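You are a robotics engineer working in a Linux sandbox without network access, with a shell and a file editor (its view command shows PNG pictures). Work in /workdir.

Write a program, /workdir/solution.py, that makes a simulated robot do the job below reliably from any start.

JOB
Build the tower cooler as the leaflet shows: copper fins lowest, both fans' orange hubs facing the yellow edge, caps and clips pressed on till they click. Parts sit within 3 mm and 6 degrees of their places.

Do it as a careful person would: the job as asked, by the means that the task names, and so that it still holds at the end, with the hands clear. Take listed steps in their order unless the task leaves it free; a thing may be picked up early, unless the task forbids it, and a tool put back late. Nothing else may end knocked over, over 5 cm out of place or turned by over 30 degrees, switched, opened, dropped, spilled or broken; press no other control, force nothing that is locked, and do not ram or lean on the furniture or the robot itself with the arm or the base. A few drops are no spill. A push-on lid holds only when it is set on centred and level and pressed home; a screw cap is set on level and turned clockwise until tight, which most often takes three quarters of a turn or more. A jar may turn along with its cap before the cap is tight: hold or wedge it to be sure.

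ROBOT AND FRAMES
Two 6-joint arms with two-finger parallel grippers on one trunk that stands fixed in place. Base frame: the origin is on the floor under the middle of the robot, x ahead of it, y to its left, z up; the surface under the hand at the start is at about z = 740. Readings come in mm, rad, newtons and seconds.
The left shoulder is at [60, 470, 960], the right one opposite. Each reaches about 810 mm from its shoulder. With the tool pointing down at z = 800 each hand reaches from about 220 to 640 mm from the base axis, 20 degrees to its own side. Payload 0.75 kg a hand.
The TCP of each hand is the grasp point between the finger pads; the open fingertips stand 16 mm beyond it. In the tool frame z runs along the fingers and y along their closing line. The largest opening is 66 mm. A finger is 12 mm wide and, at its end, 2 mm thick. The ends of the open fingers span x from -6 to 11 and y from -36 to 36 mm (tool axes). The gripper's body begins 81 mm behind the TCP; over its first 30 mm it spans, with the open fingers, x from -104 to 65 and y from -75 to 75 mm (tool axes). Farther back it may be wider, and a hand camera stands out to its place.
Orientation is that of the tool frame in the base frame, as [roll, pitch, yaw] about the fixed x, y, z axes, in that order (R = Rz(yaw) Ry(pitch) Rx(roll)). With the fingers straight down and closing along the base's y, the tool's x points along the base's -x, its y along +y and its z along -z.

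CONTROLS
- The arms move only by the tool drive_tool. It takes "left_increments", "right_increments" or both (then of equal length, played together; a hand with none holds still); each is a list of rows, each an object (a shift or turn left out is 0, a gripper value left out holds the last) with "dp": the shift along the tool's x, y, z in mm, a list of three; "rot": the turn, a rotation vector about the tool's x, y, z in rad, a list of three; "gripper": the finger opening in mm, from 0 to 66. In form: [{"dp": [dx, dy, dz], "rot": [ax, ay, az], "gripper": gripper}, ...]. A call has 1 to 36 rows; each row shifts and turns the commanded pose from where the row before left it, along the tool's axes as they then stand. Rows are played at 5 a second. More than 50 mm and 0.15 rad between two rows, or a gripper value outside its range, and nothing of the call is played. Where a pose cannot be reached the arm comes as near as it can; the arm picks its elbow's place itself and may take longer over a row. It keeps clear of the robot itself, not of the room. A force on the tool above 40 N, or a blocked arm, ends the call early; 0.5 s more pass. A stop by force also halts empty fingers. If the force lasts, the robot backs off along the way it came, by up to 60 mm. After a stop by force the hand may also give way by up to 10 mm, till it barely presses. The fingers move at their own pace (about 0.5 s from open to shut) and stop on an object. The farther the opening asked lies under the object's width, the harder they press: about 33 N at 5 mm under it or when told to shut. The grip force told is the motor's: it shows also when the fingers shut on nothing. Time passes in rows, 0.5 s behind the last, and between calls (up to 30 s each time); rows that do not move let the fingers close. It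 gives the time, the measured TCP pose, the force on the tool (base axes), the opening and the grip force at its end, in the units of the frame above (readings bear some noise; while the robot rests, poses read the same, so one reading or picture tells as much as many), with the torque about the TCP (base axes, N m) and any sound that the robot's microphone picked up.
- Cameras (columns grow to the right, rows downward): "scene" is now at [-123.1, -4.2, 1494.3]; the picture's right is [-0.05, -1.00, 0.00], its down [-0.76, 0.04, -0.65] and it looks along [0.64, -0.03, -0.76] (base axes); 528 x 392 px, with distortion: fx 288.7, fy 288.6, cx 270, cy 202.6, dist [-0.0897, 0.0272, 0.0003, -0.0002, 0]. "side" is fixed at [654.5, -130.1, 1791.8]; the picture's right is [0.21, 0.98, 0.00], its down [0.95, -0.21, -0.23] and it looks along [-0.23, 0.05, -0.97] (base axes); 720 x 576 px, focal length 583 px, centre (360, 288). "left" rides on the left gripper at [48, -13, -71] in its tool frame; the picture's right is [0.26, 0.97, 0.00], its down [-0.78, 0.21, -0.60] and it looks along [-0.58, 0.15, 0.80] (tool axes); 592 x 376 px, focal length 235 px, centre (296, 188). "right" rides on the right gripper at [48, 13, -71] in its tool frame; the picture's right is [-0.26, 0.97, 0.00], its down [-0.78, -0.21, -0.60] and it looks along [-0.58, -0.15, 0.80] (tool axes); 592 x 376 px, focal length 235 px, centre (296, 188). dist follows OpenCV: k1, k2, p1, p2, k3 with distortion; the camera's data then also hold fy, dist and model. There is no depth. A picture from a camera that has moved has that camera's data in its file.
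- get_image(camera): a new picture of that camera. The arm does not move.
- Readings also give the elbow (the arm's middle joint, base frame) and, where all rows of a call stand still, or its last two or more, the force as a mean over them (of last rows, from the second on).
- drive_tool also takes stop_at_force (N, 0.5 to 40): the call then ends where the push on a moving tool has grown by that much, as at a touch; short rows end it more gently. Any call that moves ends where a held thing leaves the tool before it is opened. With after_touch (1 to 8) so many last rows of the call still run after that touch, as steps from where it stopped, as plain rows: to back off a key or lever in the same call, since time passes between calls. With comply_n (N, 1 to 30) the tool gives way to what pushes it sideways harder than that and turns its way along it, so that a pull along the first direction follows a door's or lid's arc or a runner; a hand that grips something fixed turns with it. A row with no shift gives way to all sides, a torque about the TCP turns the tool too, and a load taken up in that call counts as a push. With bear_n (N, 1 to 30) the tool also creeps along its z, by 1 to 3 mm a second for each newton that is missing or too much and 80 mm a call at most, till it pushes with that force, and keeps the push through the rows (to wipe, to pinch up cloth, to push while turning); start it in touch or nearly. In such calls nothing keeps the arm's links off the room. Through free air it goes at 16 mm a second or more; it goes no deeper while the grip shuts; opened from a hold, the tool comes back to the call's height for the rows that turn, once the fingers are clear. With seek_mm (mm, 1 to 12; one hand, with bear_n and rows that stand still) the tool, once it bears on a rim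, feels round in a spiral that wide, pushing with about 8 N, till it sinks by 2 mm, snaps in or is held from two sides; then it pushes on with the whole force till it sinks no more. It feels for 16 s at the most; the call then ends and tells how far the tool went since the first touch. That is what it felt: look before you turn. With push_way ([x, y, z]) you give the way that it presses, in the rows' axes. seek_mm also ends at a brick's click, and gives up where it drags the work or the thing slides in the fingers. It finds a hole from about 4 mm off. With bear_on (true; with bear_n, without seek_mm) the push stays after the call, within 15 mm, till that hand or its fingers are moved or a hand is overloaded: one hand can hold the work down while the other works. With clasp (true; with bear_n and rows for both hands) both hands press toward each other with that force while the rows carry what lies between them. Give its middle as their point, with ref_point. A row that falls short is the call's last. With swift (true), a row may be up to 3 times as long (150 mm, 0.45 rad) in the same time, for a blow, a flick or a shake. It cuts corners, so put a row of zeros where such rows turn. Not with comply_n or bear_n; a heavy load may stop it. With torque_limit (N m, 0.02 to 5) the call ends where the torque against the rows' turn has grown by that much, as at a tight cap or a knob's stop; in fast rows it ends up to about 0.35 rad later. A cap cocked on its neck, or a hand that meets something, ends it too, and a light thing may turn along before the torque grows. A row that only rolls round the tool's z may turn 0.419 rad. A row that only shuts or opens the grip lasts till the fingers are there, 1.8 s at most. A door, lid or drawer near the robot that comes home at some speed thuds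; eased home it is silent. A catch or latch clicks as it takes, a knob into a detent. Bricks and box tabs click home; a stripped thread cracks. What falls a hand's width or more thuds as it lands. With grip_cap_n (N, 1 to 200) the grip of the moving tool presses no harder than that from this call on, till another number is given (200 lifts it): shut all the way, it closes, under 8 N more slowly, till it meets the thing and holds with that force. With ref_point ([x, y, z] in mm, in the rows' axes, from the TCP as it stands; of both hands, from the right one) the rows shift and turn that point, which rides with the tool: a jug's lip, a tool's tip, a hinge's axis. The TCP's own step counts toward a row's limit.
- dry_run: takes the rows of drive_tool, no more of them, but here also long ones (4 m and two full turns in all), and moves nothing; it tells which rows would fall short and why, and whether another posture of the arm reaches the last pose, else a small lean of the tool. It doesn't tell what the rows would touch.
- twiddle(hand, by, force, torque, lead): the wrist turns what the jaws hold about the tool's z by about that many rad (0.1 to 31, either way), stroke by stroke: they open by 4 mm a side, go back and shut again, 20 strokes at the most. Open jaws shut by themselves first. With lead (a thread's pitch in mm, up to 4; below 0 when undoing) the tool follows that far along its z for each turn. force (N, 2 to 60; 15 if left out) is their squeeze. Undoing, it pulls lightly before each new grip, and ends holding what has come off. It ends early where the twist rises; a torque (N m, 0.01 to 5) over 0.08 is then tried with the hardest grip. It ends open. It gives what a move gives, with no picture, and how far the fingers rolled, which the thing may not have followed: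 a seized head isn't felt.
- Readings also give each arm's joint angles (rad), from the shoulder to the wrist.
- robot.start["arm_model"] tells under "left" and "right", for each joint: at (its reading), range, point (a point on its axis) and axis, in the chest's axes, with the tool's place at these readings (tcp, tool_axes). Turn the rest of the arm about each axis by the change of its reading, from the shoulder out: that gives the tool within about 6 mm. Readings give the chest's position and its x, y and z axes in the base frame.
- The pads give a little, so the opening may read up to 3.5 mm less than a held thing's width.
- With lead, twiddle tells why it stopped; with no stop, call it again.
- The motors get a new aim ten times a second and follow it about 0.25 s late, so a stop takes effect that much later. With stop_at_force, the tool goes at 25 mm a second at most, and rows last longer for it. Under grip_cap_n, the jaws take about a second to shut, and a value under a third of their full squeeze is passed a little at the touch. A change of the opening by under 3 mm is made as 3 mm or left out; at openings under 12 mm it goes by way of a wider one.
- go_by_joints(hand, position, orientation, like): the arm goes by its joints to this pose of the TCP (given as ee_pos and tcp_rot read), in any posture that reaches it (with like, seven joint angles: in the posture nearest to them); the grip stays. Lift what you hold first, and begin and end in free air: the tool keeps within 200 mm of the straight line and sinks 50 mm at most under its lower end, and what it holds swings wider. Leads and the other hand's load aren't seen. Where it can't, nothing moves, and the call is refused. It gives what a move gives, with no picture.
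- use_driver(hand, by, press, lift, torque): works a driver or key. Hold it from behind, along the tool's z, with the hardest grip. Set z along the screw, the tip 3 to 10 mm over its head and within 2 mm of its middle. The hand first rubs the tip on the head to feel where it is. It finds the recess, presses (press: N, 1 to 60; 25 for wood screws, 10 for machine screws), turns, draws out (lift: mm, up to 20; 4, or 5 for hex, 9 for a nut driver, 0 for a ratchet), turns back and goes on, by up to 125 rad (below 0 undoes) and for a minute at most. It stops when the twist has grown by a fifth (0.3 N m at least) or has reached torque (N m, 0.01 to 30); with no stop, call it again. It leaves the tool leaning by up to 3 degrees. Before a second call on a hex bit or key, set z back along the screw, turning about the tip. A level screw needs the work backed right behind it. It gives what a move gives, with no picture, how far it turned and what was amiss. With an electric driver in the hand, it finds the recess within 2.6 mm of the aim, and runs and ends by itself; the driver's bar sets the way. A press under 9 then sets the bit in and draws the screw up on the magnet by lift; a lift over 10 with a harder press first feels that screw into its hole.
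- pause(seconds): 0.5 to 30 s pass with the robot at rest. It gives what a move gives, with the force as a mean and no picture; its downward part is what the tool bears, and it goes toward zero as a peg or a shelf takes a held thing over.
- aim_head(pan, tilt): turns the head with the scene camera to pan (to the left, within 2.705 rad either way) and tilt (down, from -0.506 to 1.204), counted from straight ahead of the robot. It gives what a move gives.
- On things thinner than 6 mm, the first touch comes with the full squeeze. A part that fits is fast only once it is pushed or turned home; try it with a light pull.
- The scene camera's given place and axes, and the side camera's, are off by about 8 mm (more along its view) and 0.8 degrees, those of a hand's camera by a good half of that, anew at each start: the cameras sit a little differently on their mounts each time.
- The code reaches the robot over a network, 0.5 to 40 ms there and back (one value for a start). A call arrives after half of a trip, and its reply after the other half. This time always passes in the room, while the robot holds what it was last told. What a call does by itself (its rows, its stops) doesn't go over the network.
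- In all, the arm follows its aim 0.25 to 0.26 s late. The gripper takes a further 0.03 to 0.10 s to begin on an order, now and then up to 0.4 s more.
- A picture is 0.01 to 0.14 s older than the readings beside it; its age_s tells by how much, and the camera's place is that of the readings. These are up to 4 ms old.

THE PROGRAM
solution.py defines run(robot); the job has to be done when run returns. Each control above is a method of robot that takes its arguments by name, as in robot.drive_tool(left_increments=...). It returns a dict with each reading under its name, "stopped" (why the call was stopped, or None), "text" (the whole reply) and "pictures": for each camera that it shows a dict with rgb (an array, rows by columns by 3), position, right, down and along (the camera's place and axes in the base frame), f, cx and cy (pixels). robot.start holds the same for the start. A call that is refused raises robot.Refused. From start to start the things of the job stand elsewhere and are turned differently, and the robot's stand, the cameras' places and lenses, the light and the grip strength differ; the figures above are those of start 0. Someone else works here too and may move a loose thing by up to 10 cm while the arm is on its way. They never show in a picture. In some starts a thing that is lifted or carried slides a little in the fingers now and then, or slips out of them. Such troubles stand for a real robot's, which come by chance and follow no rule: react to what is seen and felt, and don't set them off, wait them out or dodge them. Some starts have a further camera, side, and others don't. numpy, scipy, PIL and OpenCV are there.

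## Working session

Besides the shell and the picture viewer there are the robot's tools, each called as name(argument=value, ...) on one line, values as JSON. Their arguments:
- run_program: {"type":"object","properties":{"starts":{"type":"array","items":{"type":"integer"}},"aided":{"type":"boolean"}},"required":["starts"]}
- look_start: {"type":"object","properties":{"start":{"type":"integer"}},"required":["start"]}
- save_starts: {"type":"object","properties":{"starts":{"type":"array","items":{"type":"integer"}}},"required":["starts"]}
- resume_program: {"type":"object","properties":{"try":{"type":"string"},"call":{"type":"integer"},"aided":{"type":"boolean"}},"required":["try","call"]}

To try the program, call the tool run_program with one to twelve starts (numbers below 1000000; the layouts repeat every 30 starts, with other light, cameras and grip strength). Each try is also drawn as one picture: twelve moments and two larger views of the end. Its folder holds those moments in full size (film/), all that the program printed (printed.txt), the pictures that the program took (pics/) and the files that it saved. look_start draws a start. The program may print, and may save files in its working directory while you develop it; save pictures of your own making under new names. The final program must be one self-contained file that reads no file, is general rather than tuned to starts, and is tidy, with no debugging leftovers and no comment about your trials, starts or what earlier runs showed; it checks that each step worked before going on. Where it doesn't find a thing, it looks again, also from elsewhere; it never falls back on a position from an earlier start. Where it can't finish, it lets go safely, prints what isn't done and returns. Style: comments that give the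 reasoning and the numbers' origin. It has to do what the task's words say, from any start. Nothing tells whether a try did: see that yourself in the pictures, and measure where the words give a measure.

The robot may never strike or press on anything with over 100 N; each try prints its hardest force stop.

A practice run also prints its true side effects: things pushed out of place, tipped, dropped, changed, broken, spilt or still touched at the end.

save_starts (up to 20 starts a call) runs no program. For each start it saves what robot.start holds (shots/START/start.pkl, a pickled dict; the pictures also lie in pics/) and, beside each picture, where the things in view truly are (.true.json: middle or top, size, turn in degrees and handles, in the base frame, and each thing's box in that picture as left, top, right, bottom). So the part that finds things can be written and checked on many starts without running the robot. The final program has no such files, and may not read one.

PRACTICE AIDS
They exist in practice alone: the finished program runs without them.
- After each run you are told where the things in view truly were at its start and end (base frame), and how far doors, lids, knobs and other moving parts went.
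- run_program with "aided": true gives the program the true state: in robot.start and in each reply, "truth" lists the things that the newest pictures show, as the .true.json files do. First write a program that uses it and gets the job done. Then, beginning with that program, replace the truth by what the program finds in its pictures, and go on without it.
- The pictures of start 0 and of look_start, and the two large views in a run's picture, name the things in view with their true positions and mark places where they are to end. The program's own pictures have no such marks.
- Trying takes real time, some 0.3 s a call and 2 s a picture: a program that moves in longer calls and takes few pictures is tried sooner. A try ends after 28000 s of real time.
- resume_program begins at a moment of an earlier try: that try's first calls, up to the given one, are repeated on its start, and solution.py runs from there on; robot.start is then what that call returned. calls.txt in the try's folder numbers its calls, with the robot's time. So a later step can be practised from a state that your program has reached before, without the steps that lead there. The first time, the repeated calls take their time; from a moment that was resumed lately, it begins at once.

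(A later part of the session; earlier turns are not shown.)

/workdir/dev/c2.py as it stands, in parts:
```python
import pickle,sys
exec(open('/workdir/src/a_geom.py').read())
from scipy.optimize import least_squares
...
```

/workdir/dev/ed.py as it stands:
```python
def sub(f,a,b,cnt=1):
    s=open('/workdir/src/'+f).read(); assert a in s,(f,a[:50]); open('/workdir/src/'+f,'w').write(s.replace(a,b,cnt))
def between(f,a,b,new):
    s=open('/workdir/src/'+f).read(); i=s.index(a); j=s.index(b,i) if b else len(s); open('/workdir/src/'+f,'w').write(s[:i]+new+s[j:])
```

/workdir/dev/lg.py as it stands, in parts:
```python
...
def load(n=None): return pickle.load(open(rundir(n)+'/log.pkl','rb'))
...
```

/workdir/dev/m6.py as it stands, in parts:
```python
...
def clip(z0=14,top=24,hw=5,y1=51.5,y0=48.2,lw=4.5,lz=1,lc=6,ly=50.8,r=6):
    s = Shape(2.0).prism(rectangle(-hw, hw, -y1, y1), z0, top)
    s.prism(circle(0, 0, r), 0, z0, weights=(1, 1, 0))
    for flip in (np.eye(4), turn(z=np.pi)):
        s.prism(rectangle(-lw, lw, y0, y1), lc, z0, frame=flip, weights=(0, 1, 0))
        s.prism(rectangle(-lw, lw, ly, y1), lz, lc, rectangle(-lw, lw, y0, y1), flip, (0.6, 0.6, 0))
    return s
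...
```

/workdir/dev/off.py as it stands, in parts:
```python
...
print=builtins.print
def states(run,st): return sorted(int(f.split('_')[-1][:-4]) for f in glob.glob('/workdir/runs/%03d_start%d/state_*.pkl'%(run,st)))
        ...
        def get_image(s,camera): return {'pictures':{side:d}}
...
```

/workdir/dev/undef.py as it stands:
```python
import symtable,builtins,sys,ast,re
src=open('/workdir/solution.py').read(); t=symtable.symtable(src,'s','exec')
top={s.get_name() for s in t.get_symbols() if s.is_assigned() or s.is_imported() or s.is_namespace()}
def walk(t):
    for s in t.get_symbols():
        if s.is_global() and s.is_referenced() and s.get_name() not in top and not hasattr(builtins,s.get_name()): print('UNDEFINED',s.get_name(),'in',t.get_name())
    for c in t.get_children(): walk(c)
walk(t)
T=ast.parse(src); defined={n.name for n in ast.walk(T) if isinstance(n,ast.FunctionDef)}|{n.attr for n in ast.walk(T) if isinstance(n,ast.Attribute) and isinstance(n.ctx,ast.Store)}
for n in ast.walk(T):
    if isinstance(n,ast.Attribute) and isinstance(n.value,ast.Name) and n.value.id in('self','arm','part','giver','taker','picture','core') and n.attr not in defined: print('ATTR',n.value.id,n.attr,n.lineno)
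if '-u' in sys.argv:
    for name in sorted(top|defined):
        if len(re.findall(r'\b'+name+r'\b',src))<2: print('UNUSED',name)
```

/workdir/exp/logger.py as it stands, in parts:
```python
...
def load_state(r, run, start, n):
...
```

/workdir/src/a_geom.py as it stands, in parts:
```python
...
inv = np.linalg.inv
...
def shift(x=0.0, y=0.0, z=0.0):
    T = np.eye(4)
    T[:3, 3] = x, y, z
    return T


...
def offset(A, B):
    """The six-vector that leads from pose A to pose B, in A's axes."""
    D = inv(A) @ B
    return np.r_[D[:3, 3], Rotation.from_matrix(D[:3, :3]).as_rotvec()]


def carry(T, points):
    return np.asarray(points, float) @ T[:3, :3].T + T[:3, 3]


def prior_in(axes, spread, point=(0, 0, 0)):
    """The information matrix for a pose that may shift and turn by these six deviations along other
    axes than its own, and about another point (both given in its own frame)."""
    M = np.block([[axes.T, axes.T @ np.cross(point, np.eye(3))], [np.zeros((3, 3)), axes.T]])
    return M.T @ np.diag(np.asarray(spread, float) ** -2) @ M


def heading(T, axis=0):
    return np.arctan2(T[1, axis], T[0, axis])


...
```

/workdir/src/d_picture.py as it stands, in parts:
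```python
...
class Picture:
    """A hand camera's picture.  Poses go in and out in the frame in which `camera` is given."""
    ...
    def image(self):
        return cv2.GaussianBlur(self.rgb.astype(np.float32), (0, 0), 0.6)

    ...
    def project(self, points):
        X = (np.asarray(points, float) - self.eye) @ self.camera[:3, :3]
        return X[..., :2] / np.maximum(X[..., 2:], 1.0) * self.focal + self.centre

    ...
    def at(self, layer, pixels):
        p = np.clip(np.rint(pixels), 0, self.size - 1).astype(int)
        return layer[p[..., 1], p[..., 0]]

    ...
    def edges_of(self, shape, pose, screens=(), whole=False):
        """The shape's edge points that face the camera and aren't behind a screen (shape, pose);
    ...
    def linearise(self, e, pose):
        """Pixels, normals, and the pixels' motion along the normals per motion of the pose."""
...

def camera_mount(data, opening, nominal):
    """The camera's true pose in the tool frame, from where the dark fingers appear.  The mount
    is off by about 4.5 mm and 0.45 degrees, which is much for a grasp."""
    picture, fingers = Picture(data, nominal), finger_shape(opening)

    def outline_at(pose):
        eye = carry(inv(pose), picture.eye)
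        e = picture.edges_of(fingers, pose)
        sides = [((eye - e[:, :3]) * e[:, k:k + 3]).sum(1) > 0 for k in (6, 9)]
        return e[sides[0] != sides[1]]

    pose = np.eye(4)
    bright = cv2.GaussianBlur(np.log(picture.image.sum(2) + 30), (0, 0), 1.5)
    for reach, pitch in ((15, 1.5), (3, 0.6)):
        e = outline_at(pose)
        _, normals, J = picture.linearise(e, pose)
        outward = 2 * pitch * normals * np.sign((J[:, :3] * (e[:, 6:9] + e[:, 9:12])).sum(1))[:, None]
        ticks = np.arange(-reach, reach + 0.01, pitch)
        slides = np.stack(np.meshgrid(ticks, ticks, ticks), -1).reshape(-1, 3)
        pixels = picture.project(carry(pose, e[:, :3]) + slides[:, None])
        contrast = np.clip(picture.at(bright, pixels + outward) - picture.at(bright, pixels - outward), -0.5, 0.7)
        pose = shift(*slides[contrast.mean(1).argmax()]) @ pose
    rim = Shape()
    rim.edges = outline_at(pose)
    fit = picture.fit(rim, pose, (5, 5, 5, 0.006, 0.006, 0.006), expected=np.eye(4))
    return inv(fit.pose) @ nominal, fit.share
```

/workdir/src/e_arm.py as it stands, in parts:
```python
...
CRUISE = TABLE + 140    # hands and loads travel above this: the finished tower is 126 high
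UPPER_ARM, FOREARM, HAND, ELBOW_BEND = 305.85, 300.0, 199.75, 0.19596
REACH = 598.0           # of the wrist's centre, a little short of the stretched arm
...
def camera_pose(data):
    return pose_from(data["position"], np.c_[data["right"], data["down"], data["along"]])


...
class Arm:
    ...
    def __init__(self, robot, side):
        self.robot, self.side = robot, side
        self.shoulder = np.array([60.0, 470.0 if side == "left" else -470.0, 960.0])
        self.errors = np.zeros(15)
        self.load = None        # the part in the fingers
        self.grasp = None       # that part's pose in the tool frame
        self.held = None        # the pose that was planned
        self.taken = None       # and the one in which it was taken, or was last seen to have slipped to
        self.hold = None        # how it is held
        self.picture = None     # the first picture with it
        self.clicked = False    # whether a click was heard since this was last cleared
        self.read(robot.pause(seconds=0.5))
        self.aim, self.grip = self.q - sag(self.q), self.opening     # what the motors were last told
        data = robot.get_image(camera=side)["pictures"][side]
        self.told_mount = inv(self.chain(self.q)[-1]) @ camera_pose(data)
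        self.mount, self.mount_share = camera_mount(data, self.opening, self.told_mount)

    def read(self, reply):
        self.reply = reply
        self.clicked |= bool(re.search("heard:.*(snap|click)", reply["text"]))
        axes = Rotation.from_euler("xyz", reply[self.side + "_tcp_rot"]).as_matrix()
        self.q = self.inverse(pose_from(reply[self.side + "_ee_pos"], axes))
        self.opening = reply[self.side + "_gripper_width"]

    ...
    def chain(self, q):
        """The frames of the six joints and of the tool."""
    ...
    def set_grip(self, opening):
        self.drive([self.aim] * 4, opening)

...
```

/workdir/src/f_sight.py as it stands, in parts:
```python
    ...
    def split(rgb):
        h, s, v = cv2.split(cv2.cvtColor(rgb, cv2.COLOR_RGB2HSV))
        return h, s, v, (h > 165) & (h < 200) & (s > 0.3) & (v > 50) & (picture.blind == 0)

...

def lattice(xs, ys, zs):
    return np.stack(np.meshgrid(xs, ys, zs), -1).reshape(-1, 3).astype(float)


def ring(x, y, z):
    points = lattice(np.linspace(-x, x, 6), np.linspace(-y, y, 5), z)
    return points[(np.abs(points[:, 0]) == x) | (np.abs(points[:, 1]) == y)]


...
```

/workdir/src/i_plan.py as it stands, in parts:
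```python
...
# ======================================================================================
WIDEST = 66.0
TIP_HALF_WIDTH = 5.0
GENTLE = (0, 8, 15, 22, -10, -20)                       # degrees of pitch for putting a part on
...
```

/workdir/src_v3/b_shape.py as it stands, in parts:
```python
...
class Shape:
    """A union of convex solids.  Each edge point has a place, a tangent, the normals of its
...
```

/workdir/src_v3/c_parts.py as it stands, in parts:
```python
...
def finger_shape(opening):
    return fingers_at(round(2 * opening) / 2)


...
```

View /workdir/v/t.png

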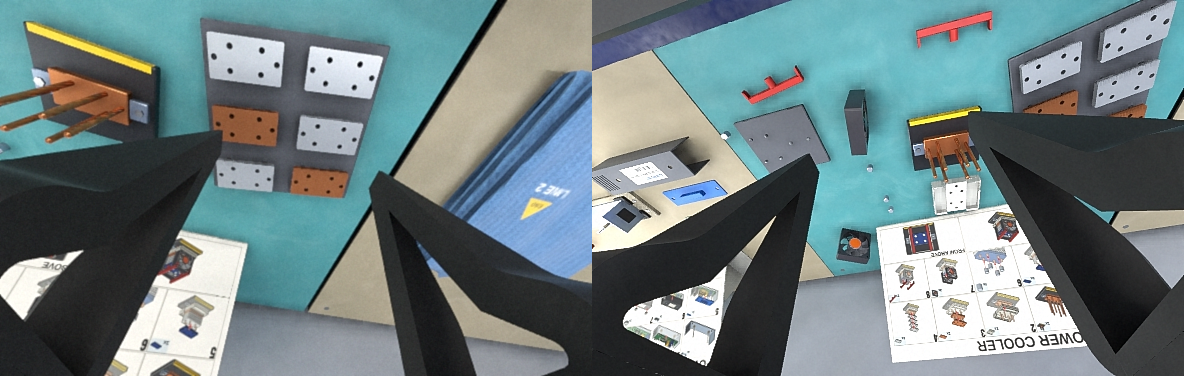

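```bash
cd /workdir && cat > /tmp/e.py <<'EOF'
exec(open('/workdir/dev/ed.py').read())
between('d_picture.py','def camera_mount(',None,'''def camera_mount(shots, nominal):
    """The camera's true pose in the tool frame, from where the dark fingers appear in these (picture's
    data, opening).  The mount is off by about 4.5 mm and 0.45 degrees, which is much for a grasp."""
    views, pose = [(Picture(data, nominal), finger_shape(opening)) for data, opening in shots], np.eye(4)

    def outline(picture, fingers):
        eye, e, rim = carry(inv(pose), picture.eye), picture.edges_of(fingers, pose), Shape()
        sides = [((eye - e[:, :3]) * e[:, k:k + 3]).sum(1) > 0 for k in (6, 9)]
        rim.edges = e[sides[0] != sides[1]]
        return rim

    for reach, pitch in ((16, 1.6), (3, 0.6)):
        ticks = np.arange(-reach, reach + 0.01, pitch)
        slides, contrast = lattice(ticks, ticks, ticks), 0
        for picture, fingers in views:
            e, bright = outline(picture, fingers).edges, cv2.GaussianBlur(np.log(picture.image.sum(2) + 30), (0, 0), 1.5)
            _, normals, J = picture.linearise(e, pose)
            outward = 2 * pitch * normals * np.sign((J[:, :3] * (e[:, 6:9] + e[:, 9:12])).sum(1))[:, None]
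            pixels = picture.project(carry(pose, e[:, :3]) + slides[:, None])
            contrast += np.clip(picture.at(bright, pixels + outward) - picture.at(bright, pixels - outward), -0.5, 0.7).mean(1)
        pose = shift(*slides[contrast.argmax()]) @ pose
    known, expected = prior_in(np.eye(3), (5, 5, 5, 0.006, 0.006, 0.006)), np.eye(4)
    for picture, fingers in views:      # each picture adds to what the others have told
        fit = picture.fit(outline(picture, fingers), pose, known, expected=expected)
        known, expected, pose = known + fit.info, fit.pose, fit.pose
        print("   mount", round(fit.share, 2), offset(np.eye(4), pose) * (1, 1, 1, 57, 57, 57))
    return inv(pose) @ nominal


''')
s=open('/workdir/src/f_sight.py').read(); i=s.index('def lattice('); j=s.index('def ring('); blk=s[i:j]; open('/workdir/src/f_sight.py','w').write(s[:i]+s[j:])
sub('a_geom.py','def heading(T',blk+'def heading(T')
between('e_arm.py','''        data = robot.get_image(camera=side)''','''    def read(''','''        shots = []
        for opening in (WIDEST, 38, 12):
            self.set_grip(opening)
            shots.append((robot.get_image(camera=side)["pictures"][side], self.opening))
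        self.told_mount = inv(self.chain(self.q)[-1]) @ camera_pose(shots[-1][0])
        self.mount = camera_mount(shots, self.told_mount)

''')
sub('i_plan.py','WIDEST = 66.0\n','')
sub('e_arm.py','UPPER_ARM, FOREARM','WIDEST = 66.0\nUPPER_ARM, FOREARM')
EOF
python /tmp/e.py; cat > /tmp/t1.py <<'EOF'
import sys; sys.path.insert(0,'/workdir/dev')
import off
from off import *
off.print=lambda *a: sh.append(a[1])
for run in (26,27):
  for d in sorted(glob.glob('/workdir/runs/%03d_start*'%run)):
    st=int(d.split('start')[-1])
    if not os.path.exists(d+'/log.pkl'): continue
    b=load_state(None,run,st,states(run,st)[0]); L=pickle.load(open(d+'/log.pkl','rb'))
    line='%d %2d'%(run,st)
    for arm in b.arms:
        op=66; P={}; f=0
        for e in L:
            op=e['out'].get(arm.side+'_gripper_width',op); f=e['out'].get(arm.side+'_grasp_force',f); k=0 if op>65 else 2 if op<1 else 1
            if e['name']=='get_image' and e['kw']['camera']==arm.side and k not in P and (f<2 or op<1):
                q=dict(e['out']['pictures'][arm.side]); q['rgb']=cv2.imdecode(np.frombuffer(q['rgb'],np.uint8),1); P[k]=(q,op)
        sh=[]; m=camera_mount([P[k] for k in sorted(P)],arm.told_mount)
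        line+=' | %s %s'%((offset(arm.mount,m)*(1,1,1,57,57,57)).round(1),sh)
    print(line)
EOF
python /tmp/t1.py | cut -c1-200
```

```text
26 10 | [ 0.1 -0.1  0.1 -0.  -0.   0. ] [0.94, 0.92, 0.14] | [-0.   0.1 -0.   0.  -0.  -0. ] [0.93, 0.93, 0.17]
26 11 | [-0.  -0.1  0.2 -0.   0.  -0. ] [0.95, 0.88, 0.21] | [-0.  -0.   0.1 -0.   0.   0. ] [0.98, 0.92, 0.16]
26 12 | [ 0.1  0.  -0.   0.  -0.1  0. ] [0.97, 0.92, 0.17] | [ 0.1 -0.1 -0.  -0.  -0.1 -0. ] [0.91, 0.97, 0.16]
26 13 | [-0.2 -0.  -0.1 -0.   0.1 -0. ] [0.88, 0.87, 0.12] | [ 0.1  0.1 -0.3  0.  -0.   0. ] [0.93, 0.89, 0.13]
26 14 | [-0.2  0.  -0.   0.   0.1 -0. ] [0.86, 0.85, 0.12] | [ 0.  0. -0. -0. -0. -0.] [0.95, 0.97, 0.16]
26 17 | [-0.1 -0.1  0.2 -0.1  0.  -0. ] [0.93, 0.96, 0.17] | [ 0.1  0.2 -0.2  0.1 -0.1 -0. ] [0.94, 0.89, 0.17]
26  2 | [ 0.   0.1 -0.1  0.  -0.   0. ] [0.93, 0.98, 0.22] | [-0. -0. -0. -0.  0.  0.] [0.95, 0.98, 0.22]
26  7 | [ 0.2  0.   0.   0.  -0.1 -0. ] [0.95, 0.96, 0.1] | [-0.1 -0.  -0.1 -0.   0.1 -0. ] [0.89, 0.95, 0.13]
26  9 | [-0.2  0.   0.   0.   0.1 -0. ] [0.95, 0.92, 0.21] | [ 0.  -0.1 -0.1 -0.1 -0.   0. ] [0.96, 0.98, 0.25]
27 19 | [ 0.1 -0.   0.1  0.  -0.   0. ] [0.94, 0.87, 0.16] | [ 0.1 -0.   0.1  0.  -0.1 -0. ] [0.93, 0.89, 0.15]
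27 20 | [ 0.  -0.1  0.2 -0.   0.   0. ] [0.93, 0.95, 0.14] | [ 0.  -0.1  0.1 -0.  -0.  -0. ] [0.91, 0.94, 0.19]
27 21 | [ 0.  -0.   0.1 -0.  -0.  -0. ] [0.93, 0.95, 0.18] | [-0.   0.1  0.   0.1  0.  -0. ] [0.94, 0.92, 0.15]
27 22 | [-0.  -0.1  0.1 -0.   0.   0. ] [0.9, 0.94, 0.13] | [ 0.1 -0.   0.  -0.  -0.1 -0. ] [0.94, 0.95, 0.15]
27 23 | [ 0.3  0.2 -0.   0.1 -0.1  0. ] [0.95, 0.9, 0.23] | [ 0.2 -0.   0.1 -0.  -0.1 -0. ] [0.93, 0.97, 0.18]
27 24 | [ 0.  -0.  -0.1 -0.1 -0.  -0. ] [0.98, 0.9, 0.19] | [ 0.1 -0.  -0.  -0.  -0.1 -0. ] [0.96, 0.91, 0.16]
27 25 | [-0.2 -0.1  0.2 -0.   0.1  0. ] [0.91, 0.96, 0.16] | [-0.1 -0.   0.  -0.   0.  -0. ] [0.9, 0.94, 0.23]
27 26 | [ 0.  0. -0. -0. -0.  0.] [0.95, 0.15] | [ 3.8  2.  -8.4 -0.1 -0.7  0.8] [0.98, 0.96, 0.23]
27 27 | [-0.1  0.  -0.   0.   0.1  0. ] [0.86, 0.95, 0.15] | [ 0.1  0.  -0.   0.  -0.  -0. ] [0.97, 0.94, 0.14]
27 28 | [-0.1 -0.  -0.1 -0.   0.  -0. ] [0.82, 0.86, 0.11] | [ 0.2 -0.   0.   0.  -0.1 -0. ] [0.94, 0.93, 0.11]
```

```bash
cd /workdir && wc -l src/*.py && cat mk.sh && ls runs | tail -15 && cat exp/full.py
```

```text
    83 src/a_geom.py
    93 src/b_shape.py
   136 src/c_parts.py
   200 src/d_picture.py
   263 src/e_arm.py
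   201 src/f_sight.py
   151 src/g_world.py
   227 src/h_bench.py
   256 src/i_plan.py
   271 src/j_skills.py
   147 src/k_site.py
   209 src/l_fitting.py
   115 src/m_job.py
    11 src/z_run.py
  2363 total
#!/bin/bash
# mk.sh exp/eN.py  -> experiment build ; no arg -> production build
cd /workdir; if [ -n "$1" ]; then cat src/[a-z]_*.py exp/logger.py $1 > solution.py; else cat src/[a-z]_*.py > solution.py; fi; python -m py_compile solution.py
python dev/undef.py
026_start15
026_start17
026_start2
026_start7
026_start9
027_start19
027_start20
027_start21
027_start22
027_start23
027_start24
027_start25
027_start26
027_start27
027_start28
def run(robot):
    r = Logged(robot); job(r, Builder(r))
```

```bash
cd /workdir && cat src/m_job.py src/z_run.py
```

```text
# ======================================================================================
# The job.  These are the leaflet's steps, each with its seat on the core.
# ======================================================================================
STEPS = ([("cradle", shift(z=BLOCK_TOP))]
         + [(kind, shift(z=BLOCK_TOP + CRADLE_DECK + LAYER * k)) for k, kind in enumerate(["copper"] * 2 + ["aluminium"] * 4 + ["cover"])]
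         + [("cap", shift(x, y, SOCKET_SEAT)) for x, y in PIPES]
         + [("fan", shift(0, y, BLOCK_TOP + POCKET_FLOOR)) for y in (-POCKET_Y, POCKET_Y)]
         + [("clip", shift(x, y, SOCKET_SEAT)) for x, y in POSTS])


class Builder(Fitter):
    def fit_part(self, kind, seat):
        """Fetch a part, put it on, and check it.  Only then does it count as part of the tower."""
        turns = {"fan": (0,), "cap": range(0, 360, 15)}.get(kind, (0, 180))     # those that make no difference
        arm, goal = self.fetch(kind, [(0, self.core.pose @ seat @ turn(z=a * DEG)) for a in turns], ROD_TOP - seat[2, 3] + 22)
        part, seat, felt = arm.load, inv(self.core.pose) @ goal, True
        try:
            {"cap": self.snap_on, "clip": self.snap_on, "fan": self.slot}.get(kind, self.thread)(arm, seat)
        except Trouble:
            if arm.holds_on() or norm((arm.pose @ arm.grasp - self.core.pose @ seat)[:2, 3]) > 40:
                raise
            felt = False        # it slipped out over the tower, and may have fallen into place
        part.pose = self.core.pose @ seat
        self.lost.append(part)
        self.let_go(arm, 8)
        pose = part.pose if kind in ("cap", "clip") and arm.clicked else self.over_seat(arm, kind, seat)
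        if pose is None:
            if self.find_again(part, everywhere=not felt):
                return self.lost.remove(part)
            if not felt:
                raise Failure("a %s has been dropped and cannot be found" % kind)
        elif norm((pose - self.core.pose @ seat)[:3, 3]) > (4.5 if kind == "fan" or not felt else 7):
            part.lay(pose, False)
            self.loose.append(part)
            return self.lost.remove(part)
        self.lost.remove(part)
        self.add_to_tower(kind, seat)
        if kind in ("cap", "clip"):
            for _ in range(3):
                if not arm.clicked:
                    self.press_home(arm, kind, seat)
                if arm.clicked or self.tug(arm, seat) or arm.clicked:
                    return
            print("A %s is on its rod but does not click." % kind)

    def withdraw(self):
        """After trouble: note what has slipped away, and draw empty hands back."""
        for arm in self.arms:
            part, arm.load = arm.load, None
            if part is not None:
                arm.set_grip(0)
                if arm.holds_on():
                    arm.load = part
                    continue
                part.pose = arm.pose @ arm.grasp
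                self.lost.append(part)
            elif arm.grip == 0 and arm.opening > 1:
                arm.set_grip(min(WIDEST, arm.opening + 10))
            if norm((arm.pose - self.other(arm).pose)[:3, 3]) < 150:
                arm.move(arm.drawn_in(arm.pose @ shift(z=-60)), pace=15)
            elif arm.lowest(arm.pose) < CRUISE - 10:
                arm.move(arm.raised(arm.pose), pace=15)

    def unload(self):
        """Set down what is still in hand, as nearly upright as the grip allows, and if possible not
        where a lost part may have got to."""
        unsure = sum((footprint(part.kind, part.pose, 100) for part in self.lost), NOWHERE)
        for arm in self.arms:
            for reserved in (unsure, NOWHERE):
                for tilt in (0, 10, 90, 100, 180):
                    if arm.load is not None:
                        spots = self.handy_spots(arm.load, on_mat(arm.load.kind, tilt), reserved, arm)
                        _, goal = self.best_goal(arm, arm.grasp, arm.hold.width, spots, 25)
                        if goal is not None:
                            self.put(arm, goal)
            if arm.load is not None:
                raise Failure("there is no room to set the %s down" % arm.load.kind)

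    def recover(self):
        """Get back to a state in which the hands are empty and all parts' places are known."""
        self.withdraw()
        self.unload()
        for part in sorted(self.lost, key=lambda part: part is not self.core):
            if not self.find_again(part):
                raise Failure("a %s cannot be found" % part.kind)
            self.lost.remove(part)
            self.sited &= part is not self.core

    def build(self):
        self.survey()
        for number, (kind, seat) in enumerate(STEPS):
            self.do_step(number, kind, seat)

    def do_step(self, number, kind, seat):
        for attempt in range(12):
            try:
                if attempt or self.lost:
                    self.recover()
                if not self.sited:
                    self.site_core()
                if len(self.built) == number:
                    self.fit_part(kind, seat)
                if len(self.built) > number:
                    return
            except Trouble as trouble:
                print("Once more, as %s." % trouble)
        raise Failure("the %s could not be put on" % kind)

    def stand_back(self):
        self.withdraw()
        self.unload()
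        for arm in self.arms:
            arm.park()


def run(robot):
    builder = Builder(robot)
    for action in (builder.build, builder.stand_back):
        try:
            action()
        except (Failure, Trouble, robot.Refused) as failure:
            print("Stopped, as %s." % failure)
    left = [kind for kind, _ in STEPS[len(builder.built):]]
    print("Not put on: %s." % ", ".join(left) if left else "The cooler is built.")
```

```bash
cd /workdir && cat src/j_skills.py
```

```text
# ======================================================================================
# Handling: taking a part, setting it down, and getting it into a hand that can put it on.
# ======================================================================================
class Handler(Planner):
    def regard_load(self, arm):
        """Measure how the part sits in the fingers.  They centre it and square it up along their closing
        line, but it may have slid between them or swung about that line; that is believed only on good evidence."""
        kind, picture, tool = arm.load.kind, self.look(arm), arm.pose
        back = inv(arm.taken)

        def fitted(start, expected, spread, reaches):
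            return picture.fit(SHAPES[kind], tool @ start, prior_in(back[:3, :3], spread, carry(back, TIP)), reaches, expected=tool @ expected)

        # A clip's ends are hidden or out of the picture, so where it was taken counts for more.
        fit = fitted(arm.grasp, arm.taken, (0.5, 0.4, 0.7, 0.01, 0.007, 0.02) if kind == "clip" else (1.5, 0.4, 0.7, 0.01, 0.015, 0.02), (4, 2.5, 1.5))
        print("   load", kind, round(fit.share, 2), round(fit.seen), offset(arm.grasp, inv(tool) @ fit.pose) * (1, 1, 1, 57, 57, 57))
        least = fit.share + 0.1
        for x, z, swing in lattice((0, -5, 5), (0, 4, -4), (0, -7, 7, -15, 15, -26, 26)):
            if least > 0.97:
                break
            start = shift(*TIP + (x, 0, z)) @ turn(y=swing * DEG) @ shift(*-TIP) @ inv(back)
            other = fitted(start, start, (3, 0.4, 1.5, 0.01, 0.06, 0.02), (7, 4, 2.5, 1.5))
            merit = other.share - (abs(x) + abs(z)) / 200 - abs(swing) / 400
            if merit > least and other.seen > 0.6 * fit.seen:
                fit, least, arm.taken = other, merit, inv(tool) @ other.pose
                print("   LOAD", kind, round(fit.share, 2), round(fit.seen), offset(arm.grasp, inv(tool) @ fit.pose) * (1, 1, 1, 57, 57, 57))
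        if fit.share < 0.4:
            raise Trouble("the %s sits oddly in the fingers" % kind)
        arm.grasp, arm.picture = inv(tool) @ fit.pose, picture
        return picture

    def reach_for(self, arm, part, grip, above=20):
        """Look, come nearer and look again, go down and shut the fingers.  Returns the part's pose in the tool frame."""
        planned, place = part.pose, middle(part)
        self.other(arm).park()
        arm.travel(arm.drawn_in(shift(z=above - 20) @ part.pose @ grip.tool @ shift(15, 0, -70)), grip=grip.opening)
        if not self.measure(self.look(arm), part, 14, (-8, 0, 8)):
            raise self.lose(part)
        if part.kind == "cap":      # from this far, its place is sure but not how it lies
            part.pose = shift(*middle(part) - place) @ planned
        arm.move(arm.drawn_in(shift(z=above) @ part.pose @ grip.tool))
        if not self.measure(self.look(arm), part, 5):
            raise self.lose(part)
        if part.kind == "cap" and part.pose[:3, 2] @ planned[:3, 2] < 0.97:
            raise Trouble("the cap lies otherwise than it seemed")
        T = part.pose @ grip.tool
        part.failed.append(grip.tool)
        for height in (above - 8, 4):
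            arm.move(arm.drawn_in(shift(z=height) @ T), pace=10)
        arm.move(T, pace=10, free=False)
        if (arm.pose - T)[2, 3] > 1.5:
            arm.move(shift(z=-1) @ T, pace=10, free=False)
        if (arm.pose - T)[2, 3] > 3.5:
            raise self.missed(part, "met something beside")
        miss = offset(T, arm.pose)
        arm.set_grip(0)
        print("   pick", part.kind, arm.side, "pitch %.0f skew %.0f" % (grip.pitch / DEG, grip.skew / DEG), "miss", miss[:3], "width", arm.opening, grip.hold.width, arm.reply[arm.side + "_grasp_force"])
        # The pads give, so the opening reads up to 3.5 mm less than the width.
        if not max(grip.hold.width - 4, 0.8) < arm.opening < grip.hold.width + 2:
            if part.kind == "cap" and arm.opening < 1:      # it stands lower than it seemed
                part.pose = shift(z=TABLE + 6 - middle(part)[2]) @ part.pose
            arm.set_grip(grip.opening)
            raise self.missed(part, "missed")
        part.failed.pop()
        return shift(-miss[0], 0, -miss[2]) @ grip.held

    def missed(self, part, how):
        """Another grip is tried next.  If that fails too, the part is looked at afresh from several sides."""
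        if len(part.failed) % 2 == 0:
            self.lose(part)
        return Trouble("the fingers %s the %s" % (how, part.kind))

    def pick(self, arm, part, grip):
        arm.take(part, grip, self.reach_for(arm, part, grip))
        self.take_away(part)
        arm.move(arm.drawn_in(shift(z=25) @ arm.pose), pace=8)
        self.regard_load(arm)

    def let_go(self, arm, spare):
        arm.load = None
        arm.set_grip(min(WIDEST, arm.hold.width + spare))

    def put(self, arm, goal):
        """Set the load down on the mat and see that it lies there."""
        part = arm.load
        self.other(arm).park()
        arm.travel(shift(z=22) @ goal @ inv(arm.grasp))
        self.regard_load(arm)
        T = goal @ inv(arm.grasp)
        arm.move(shift(z=6) @ T, pace=10)
        arm.move(shift(z=-2) @ T, pace=5, free=False)
        miss = (arm.pose @ arm.grasp - goal)[:3, 3]
        print("   put miss", miss)
        if miss[2] > 4:
            self.mat &= ~footprint(part.kind, goal, 12)
            raise Trouble("something lies where the %s was to go" % part.kind)
        part.lay(shift(*miss[:2]) @ goal, True, on_mat(part.kind, tilt_of(goal)))
        if part.kind == "cap":
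            part.pose = cap_at((*middle(part)[:2], TABLE + 6), tilt_of(goal), heading(goal, 1) - np.pi / 2)
        arm.relax()
        self.loose.append(part)
        self.let_go(arm, 12)
        arm.move(shift(z=22) @ T, pace=12)
        if not self.measure(self.look(arm), part, 8, (-6, 0, 6)):
            raise self.lose(part)

    def clear(self, way, reserved=NOWHERE, depth=0):
        """Set aside one of the things that hinder this way; whether there was any."""
        hindrances = self.lying_on(way.part) + way.blockers
        if hindrances:
            self.set_aside(hindrances[0], reserved | footprint(way.part.kind, way.part.pose, 30), depth + 1)
        return bool(hindrances)

    def move_part(self, part, find_goals, pitches=ANY_PITCH, reserved=NOWHERE, depth=0):
        """Take a part to the best of the places that find_goals() lists; whether there was a way."""
        for _ in range(5 if depth < 4 else 0):
            way = self.plan(part, find_goals(), 25, pitches)
            if way is None:
                break
            if not self.clear(way, reserved, depth):
                self.pick(way.arm, part, way.grip)
                self.put(way.arm, way.goal)
                return True
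        return False

    def set_aside(self, part, reserved, depth=0):
        """Move a part to a free place outside the reserved cells."""
        rest = on_mat(part.kind, tilt_of(part.pose))
        if not any(self.move_part(part, lambda: self.handy_spots(part, rest, reserved, arm), ANY_PITCH, reserved, depth) for arm in self.arms[::-1]):
            raise Trouble("no way to set the %s aside" % part.kind)

    def relay(self, part, finals):
        """Set a part down where one of these (cost, arm, grip) can take it."""
        finals = sorted((final for final in finals if final[0] < np.inf), key=lambda final: final[0])
        for count in (10, 60):
            few = [final for arm in self.arms for final in [f for f in finals if f[1] is arm][:count]]
            if few and self.move_part(part, lambda: self.relay_spots(part, few)):
                return
        if not self.nudge(part):
            raise Trouble("no way to bring the %s within reach" % part.kind)

    def nudge(self, part):
        """Push a part at the edge of reach with the shut fingertips, so that it comes nearer or turns
        to where it can be gripped; whether there was a way."""
        arm = self.nearest_arm(middle(part))
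        way = self.best_push(arm, part)
        if way is None or self.clear(way):
            return way is not None
        (start, end), pose = way.grip, way.goal
        print("   nudge", part.kind, offset(part.pose, pose) * (1, 1, 1, 57, 57, 57))
        self.other(arm).park()
        arm.travel(shift(z=25) @ start, grip=0)
        for height in (12, 5, 1):
            arm.move(shift(z=height) @ start, pace=10)
        arm.move(shift(z=1) @ end, pace=6, free=False)
        arm.move(arm.drawn_in(shift(z=25) @ end), pace=10)
        self.take_away(part)
        part.pose = pose
        self.loose.append(part)
        if not self.measure(self.view(arm, middle(part), 230) or self.look(arm), part, 25, range(-30, 31, 6)):
            raise self.lose(part)
        return True

    def turn_cap(self, cap):
        """Give a cap a quarter turn toward upright: take it with the hand leaning one way, and set it
        down with the hand leaning the other way.  It rocks the last 10 degrees by itself."""
        rest = shift(z=1) @ on_mat("cap", tilt_of(cap.pose) - 80)
        if not self.move_part(cap, lambda: self.handy_spots(cap, rest), STEEP):
            self.relay(cap, [(cost, self.arms[1], grip) for cost, grip in grips(cap, STEEP[:1], False)])

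    def fetch(self, kind, goals, rise):
        """Take a part of this kind in a grip with which it can go to one of the goals: (arm, goal)."""
        for _ in range(10):
            parts = sorted((part for part in self.loose if part.kind == kind), key=lambda part: norm(part.pose[:3, 3] - self.core.pose[:3, 3]))
            upright = [part for part in parts if tilt_of(part.pose) == 0]
            ways = [way for way in (self.plan(part, goals, rise, GENTLE, True) for part in upright) if way]
            if ways:
                way = min(ways, key=lambda way: way.cost + 80 * len(self.lying_on(way.part)))
                if not self.clear(way):
                    self.pick(way.arm, way.part, way.grip)
                    return way.arm, way.goal
            elif upright:
                self.relay(upright[0], [(cost + self.best_goal(arm, grip.held, grip.hold.width, goals, rise)[0], arm, grip)
                                        for cost, grip in grips(upright[0], GENTLE, True) if not grip.skew for arm in self.arms])
            elif kind == "cap":
                self.turn_cap(parts[0])
            else:
                taken = self.fetch_lying_clip(parts, goals, rise)
                if taken:
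                    return taken
        raise Trouble("no way to take the %s" % kind)

    # ---- turning a clip upright between the two hands
    def fetch_lying_clip(self, clips, goals, rise):
        """Returns (arm, goal), or None after a step that only prepares the way."""
        def last_leg(taker):
            options = [(abs(pitch) + self.best_goal(taker, grip.held, OVER_BAR.width, goals, rise)[0], grip)
                       for pitch in GENTLE for grip in (Grip(OVER_BAR, flip, pitch * DEG) for flip in (0, np.pi))]
            return sorted((option for option in options if option[0] < np.inf), key=lambda option: option[0])[:3]

        onward = {giver: last_leg(self.other(giver)) for giver in self.arms}
        givers = [giver for giver in self.arms if onward[giver]]
        ways = [Way(cost + onward[giver][0][0] + 80 * len(self.lying_on(clip)), clip, giver, grip, None, blockers)
                for giver in givers for clip in clips for cost, grip, blockers in self.picks(giver, clip, GENTLE, True)]
        for way in sorted(ways, key=lambda way: way.cost)[:8]:
            _, pose, grip = self.meeting(way.arm, way.grip.held, onward[way.arm])
            if pose is not None:
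                if self.clear(way):
                    return None
                self.pick(way.arm, way.part, way.grip)
                self.hand_over(way.arm, pose, grip)
                taker = self.other(way.arm)
                return taker, self.best_goal(taker, grip.held, OVER_BAR.width, goals, rise)[1]
        return self.relay(clips[0], [(cost + onward[giver][0][0], giver, grip) for giver in givers
                                     for cost, grip in grips(clips[0], GENTLE, True) if not grip.skew and grip.hold.cost < 6])

    def meeting(self, giver, held, options):
        """Where the other hand can take the clip over with one of these (cost, grip): (cost, the clip's pose, grip)."""
        taker, best = self.other(giver), (np.inf, None, None)
        giving = carry(inv(held), hand_points(22))
        for cost, grip in options:
            if cKDTree(giving).query(carry(grip.tool, hand_points(grip.opening)))[0].min() < 9:
                continue
            # The giver's fingers should not stand between the taker's camera and the socket.
            cost += 10 * (carry(grip.held @ inv(held), TIP)[0] > 0)
            for yaw, roll, _ in lattice(np.arange(0, 360, 20), (35, 45, 55), 0):
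                axes = turn(z=yaw * DEG) @ turn(y=roll * DEG)
                # Each hand keeps to its own side.
                if (axes @ (inv(held) - grip.tool))[1, 2] * np.sign(giver.shoulder[1]) < -1.1:
                    for place in lattice((330, 380, 430), (-80, 0, 80), TABLE + 210):
                        pose = shift(*place) @ axes
                        T, U = pose @ inv(held), pose @ grip.tool
                        if giver.reaches(T, 25) and taker.reaches(U, 25):
                            total = cost + posture_cost(giver, T) + posture_cost(taker, U) + abs(roll - 45) / 5 + abs(place[1]) / 40
                            best = min(best, (total, pose, grip), key=lambda item: item[0])
        return best

    def hand_over(self, giver, pose, grip):
        """One hand holds the clip out, turned by half a right angle, and the other takes it from
        the side that is to be its top."""
        taker, clip = self.other(giver), giver.load
        print("   meeting", giver.side, pose[:3, 3], heading(pose) / DEG, lean(pose) / DEG)
        giver.travel(pose @ inv(giver.grasp))
        self.regard_load(giver)
        pose = giver.pose @ giver.grasp
        # From afar the taker sees both ends of the bar.  The giver's fingers keep it square about its x.
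        taker.travel(pose @ grip.tool @ shift(22, 0, -85), grip=grip.opening)
        for spread, slides in (((4, 4, 3, 0.008, 0.025, 0.06), (0, -6, 6)), ((1.5, 0.4, 0.5, 0.003, 0.01, 0.02), (0,))):
            picture = taker.look()
            fit = max((picture.fit(SHAPES["clip"], pose @ shift(y=slide), spread, (10, 6, 4, 2.5, 1.5), [(finger_shape(giver.opening), giver.pose)], pose)
                       for slide in slides), key=lambda fit: fit.share)
            print("   sees", round(fit.share, 2), round(fit.seen), offset(pose, fit.pose) * (1, 1, 1, 57, 57, 57))
            if fit.share > 0.45:
                pose = fit.pose
            taker.move(pose @ grip.tool @ shift(z=-20), pace=15)
        T = pose @ grip.tool
        for back in (12, 7, 3, 0):
            taker.move(T @ shift(z=-back), pace=8)
        miss = offset(T, taker.pose)
        taker.set_grip(0)
        print("   took", miss * (1, 1, 1, 57, 57, 57), taker.opening)
        if not -4 < taker.opening - grip.hold.width < 2:
            taker.set_grip(grip.opening)
            raise Trouble("the handover missed")
        taker.take(clip, grip, shift(-miss[0], 0, -miss[2]) @ grip.held)
        self.let_go(giver, 12)
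        giver.move(giver.pose @ shift(z=-60), pace=15)
        giver.park()
        self.regard_load(taker)
```

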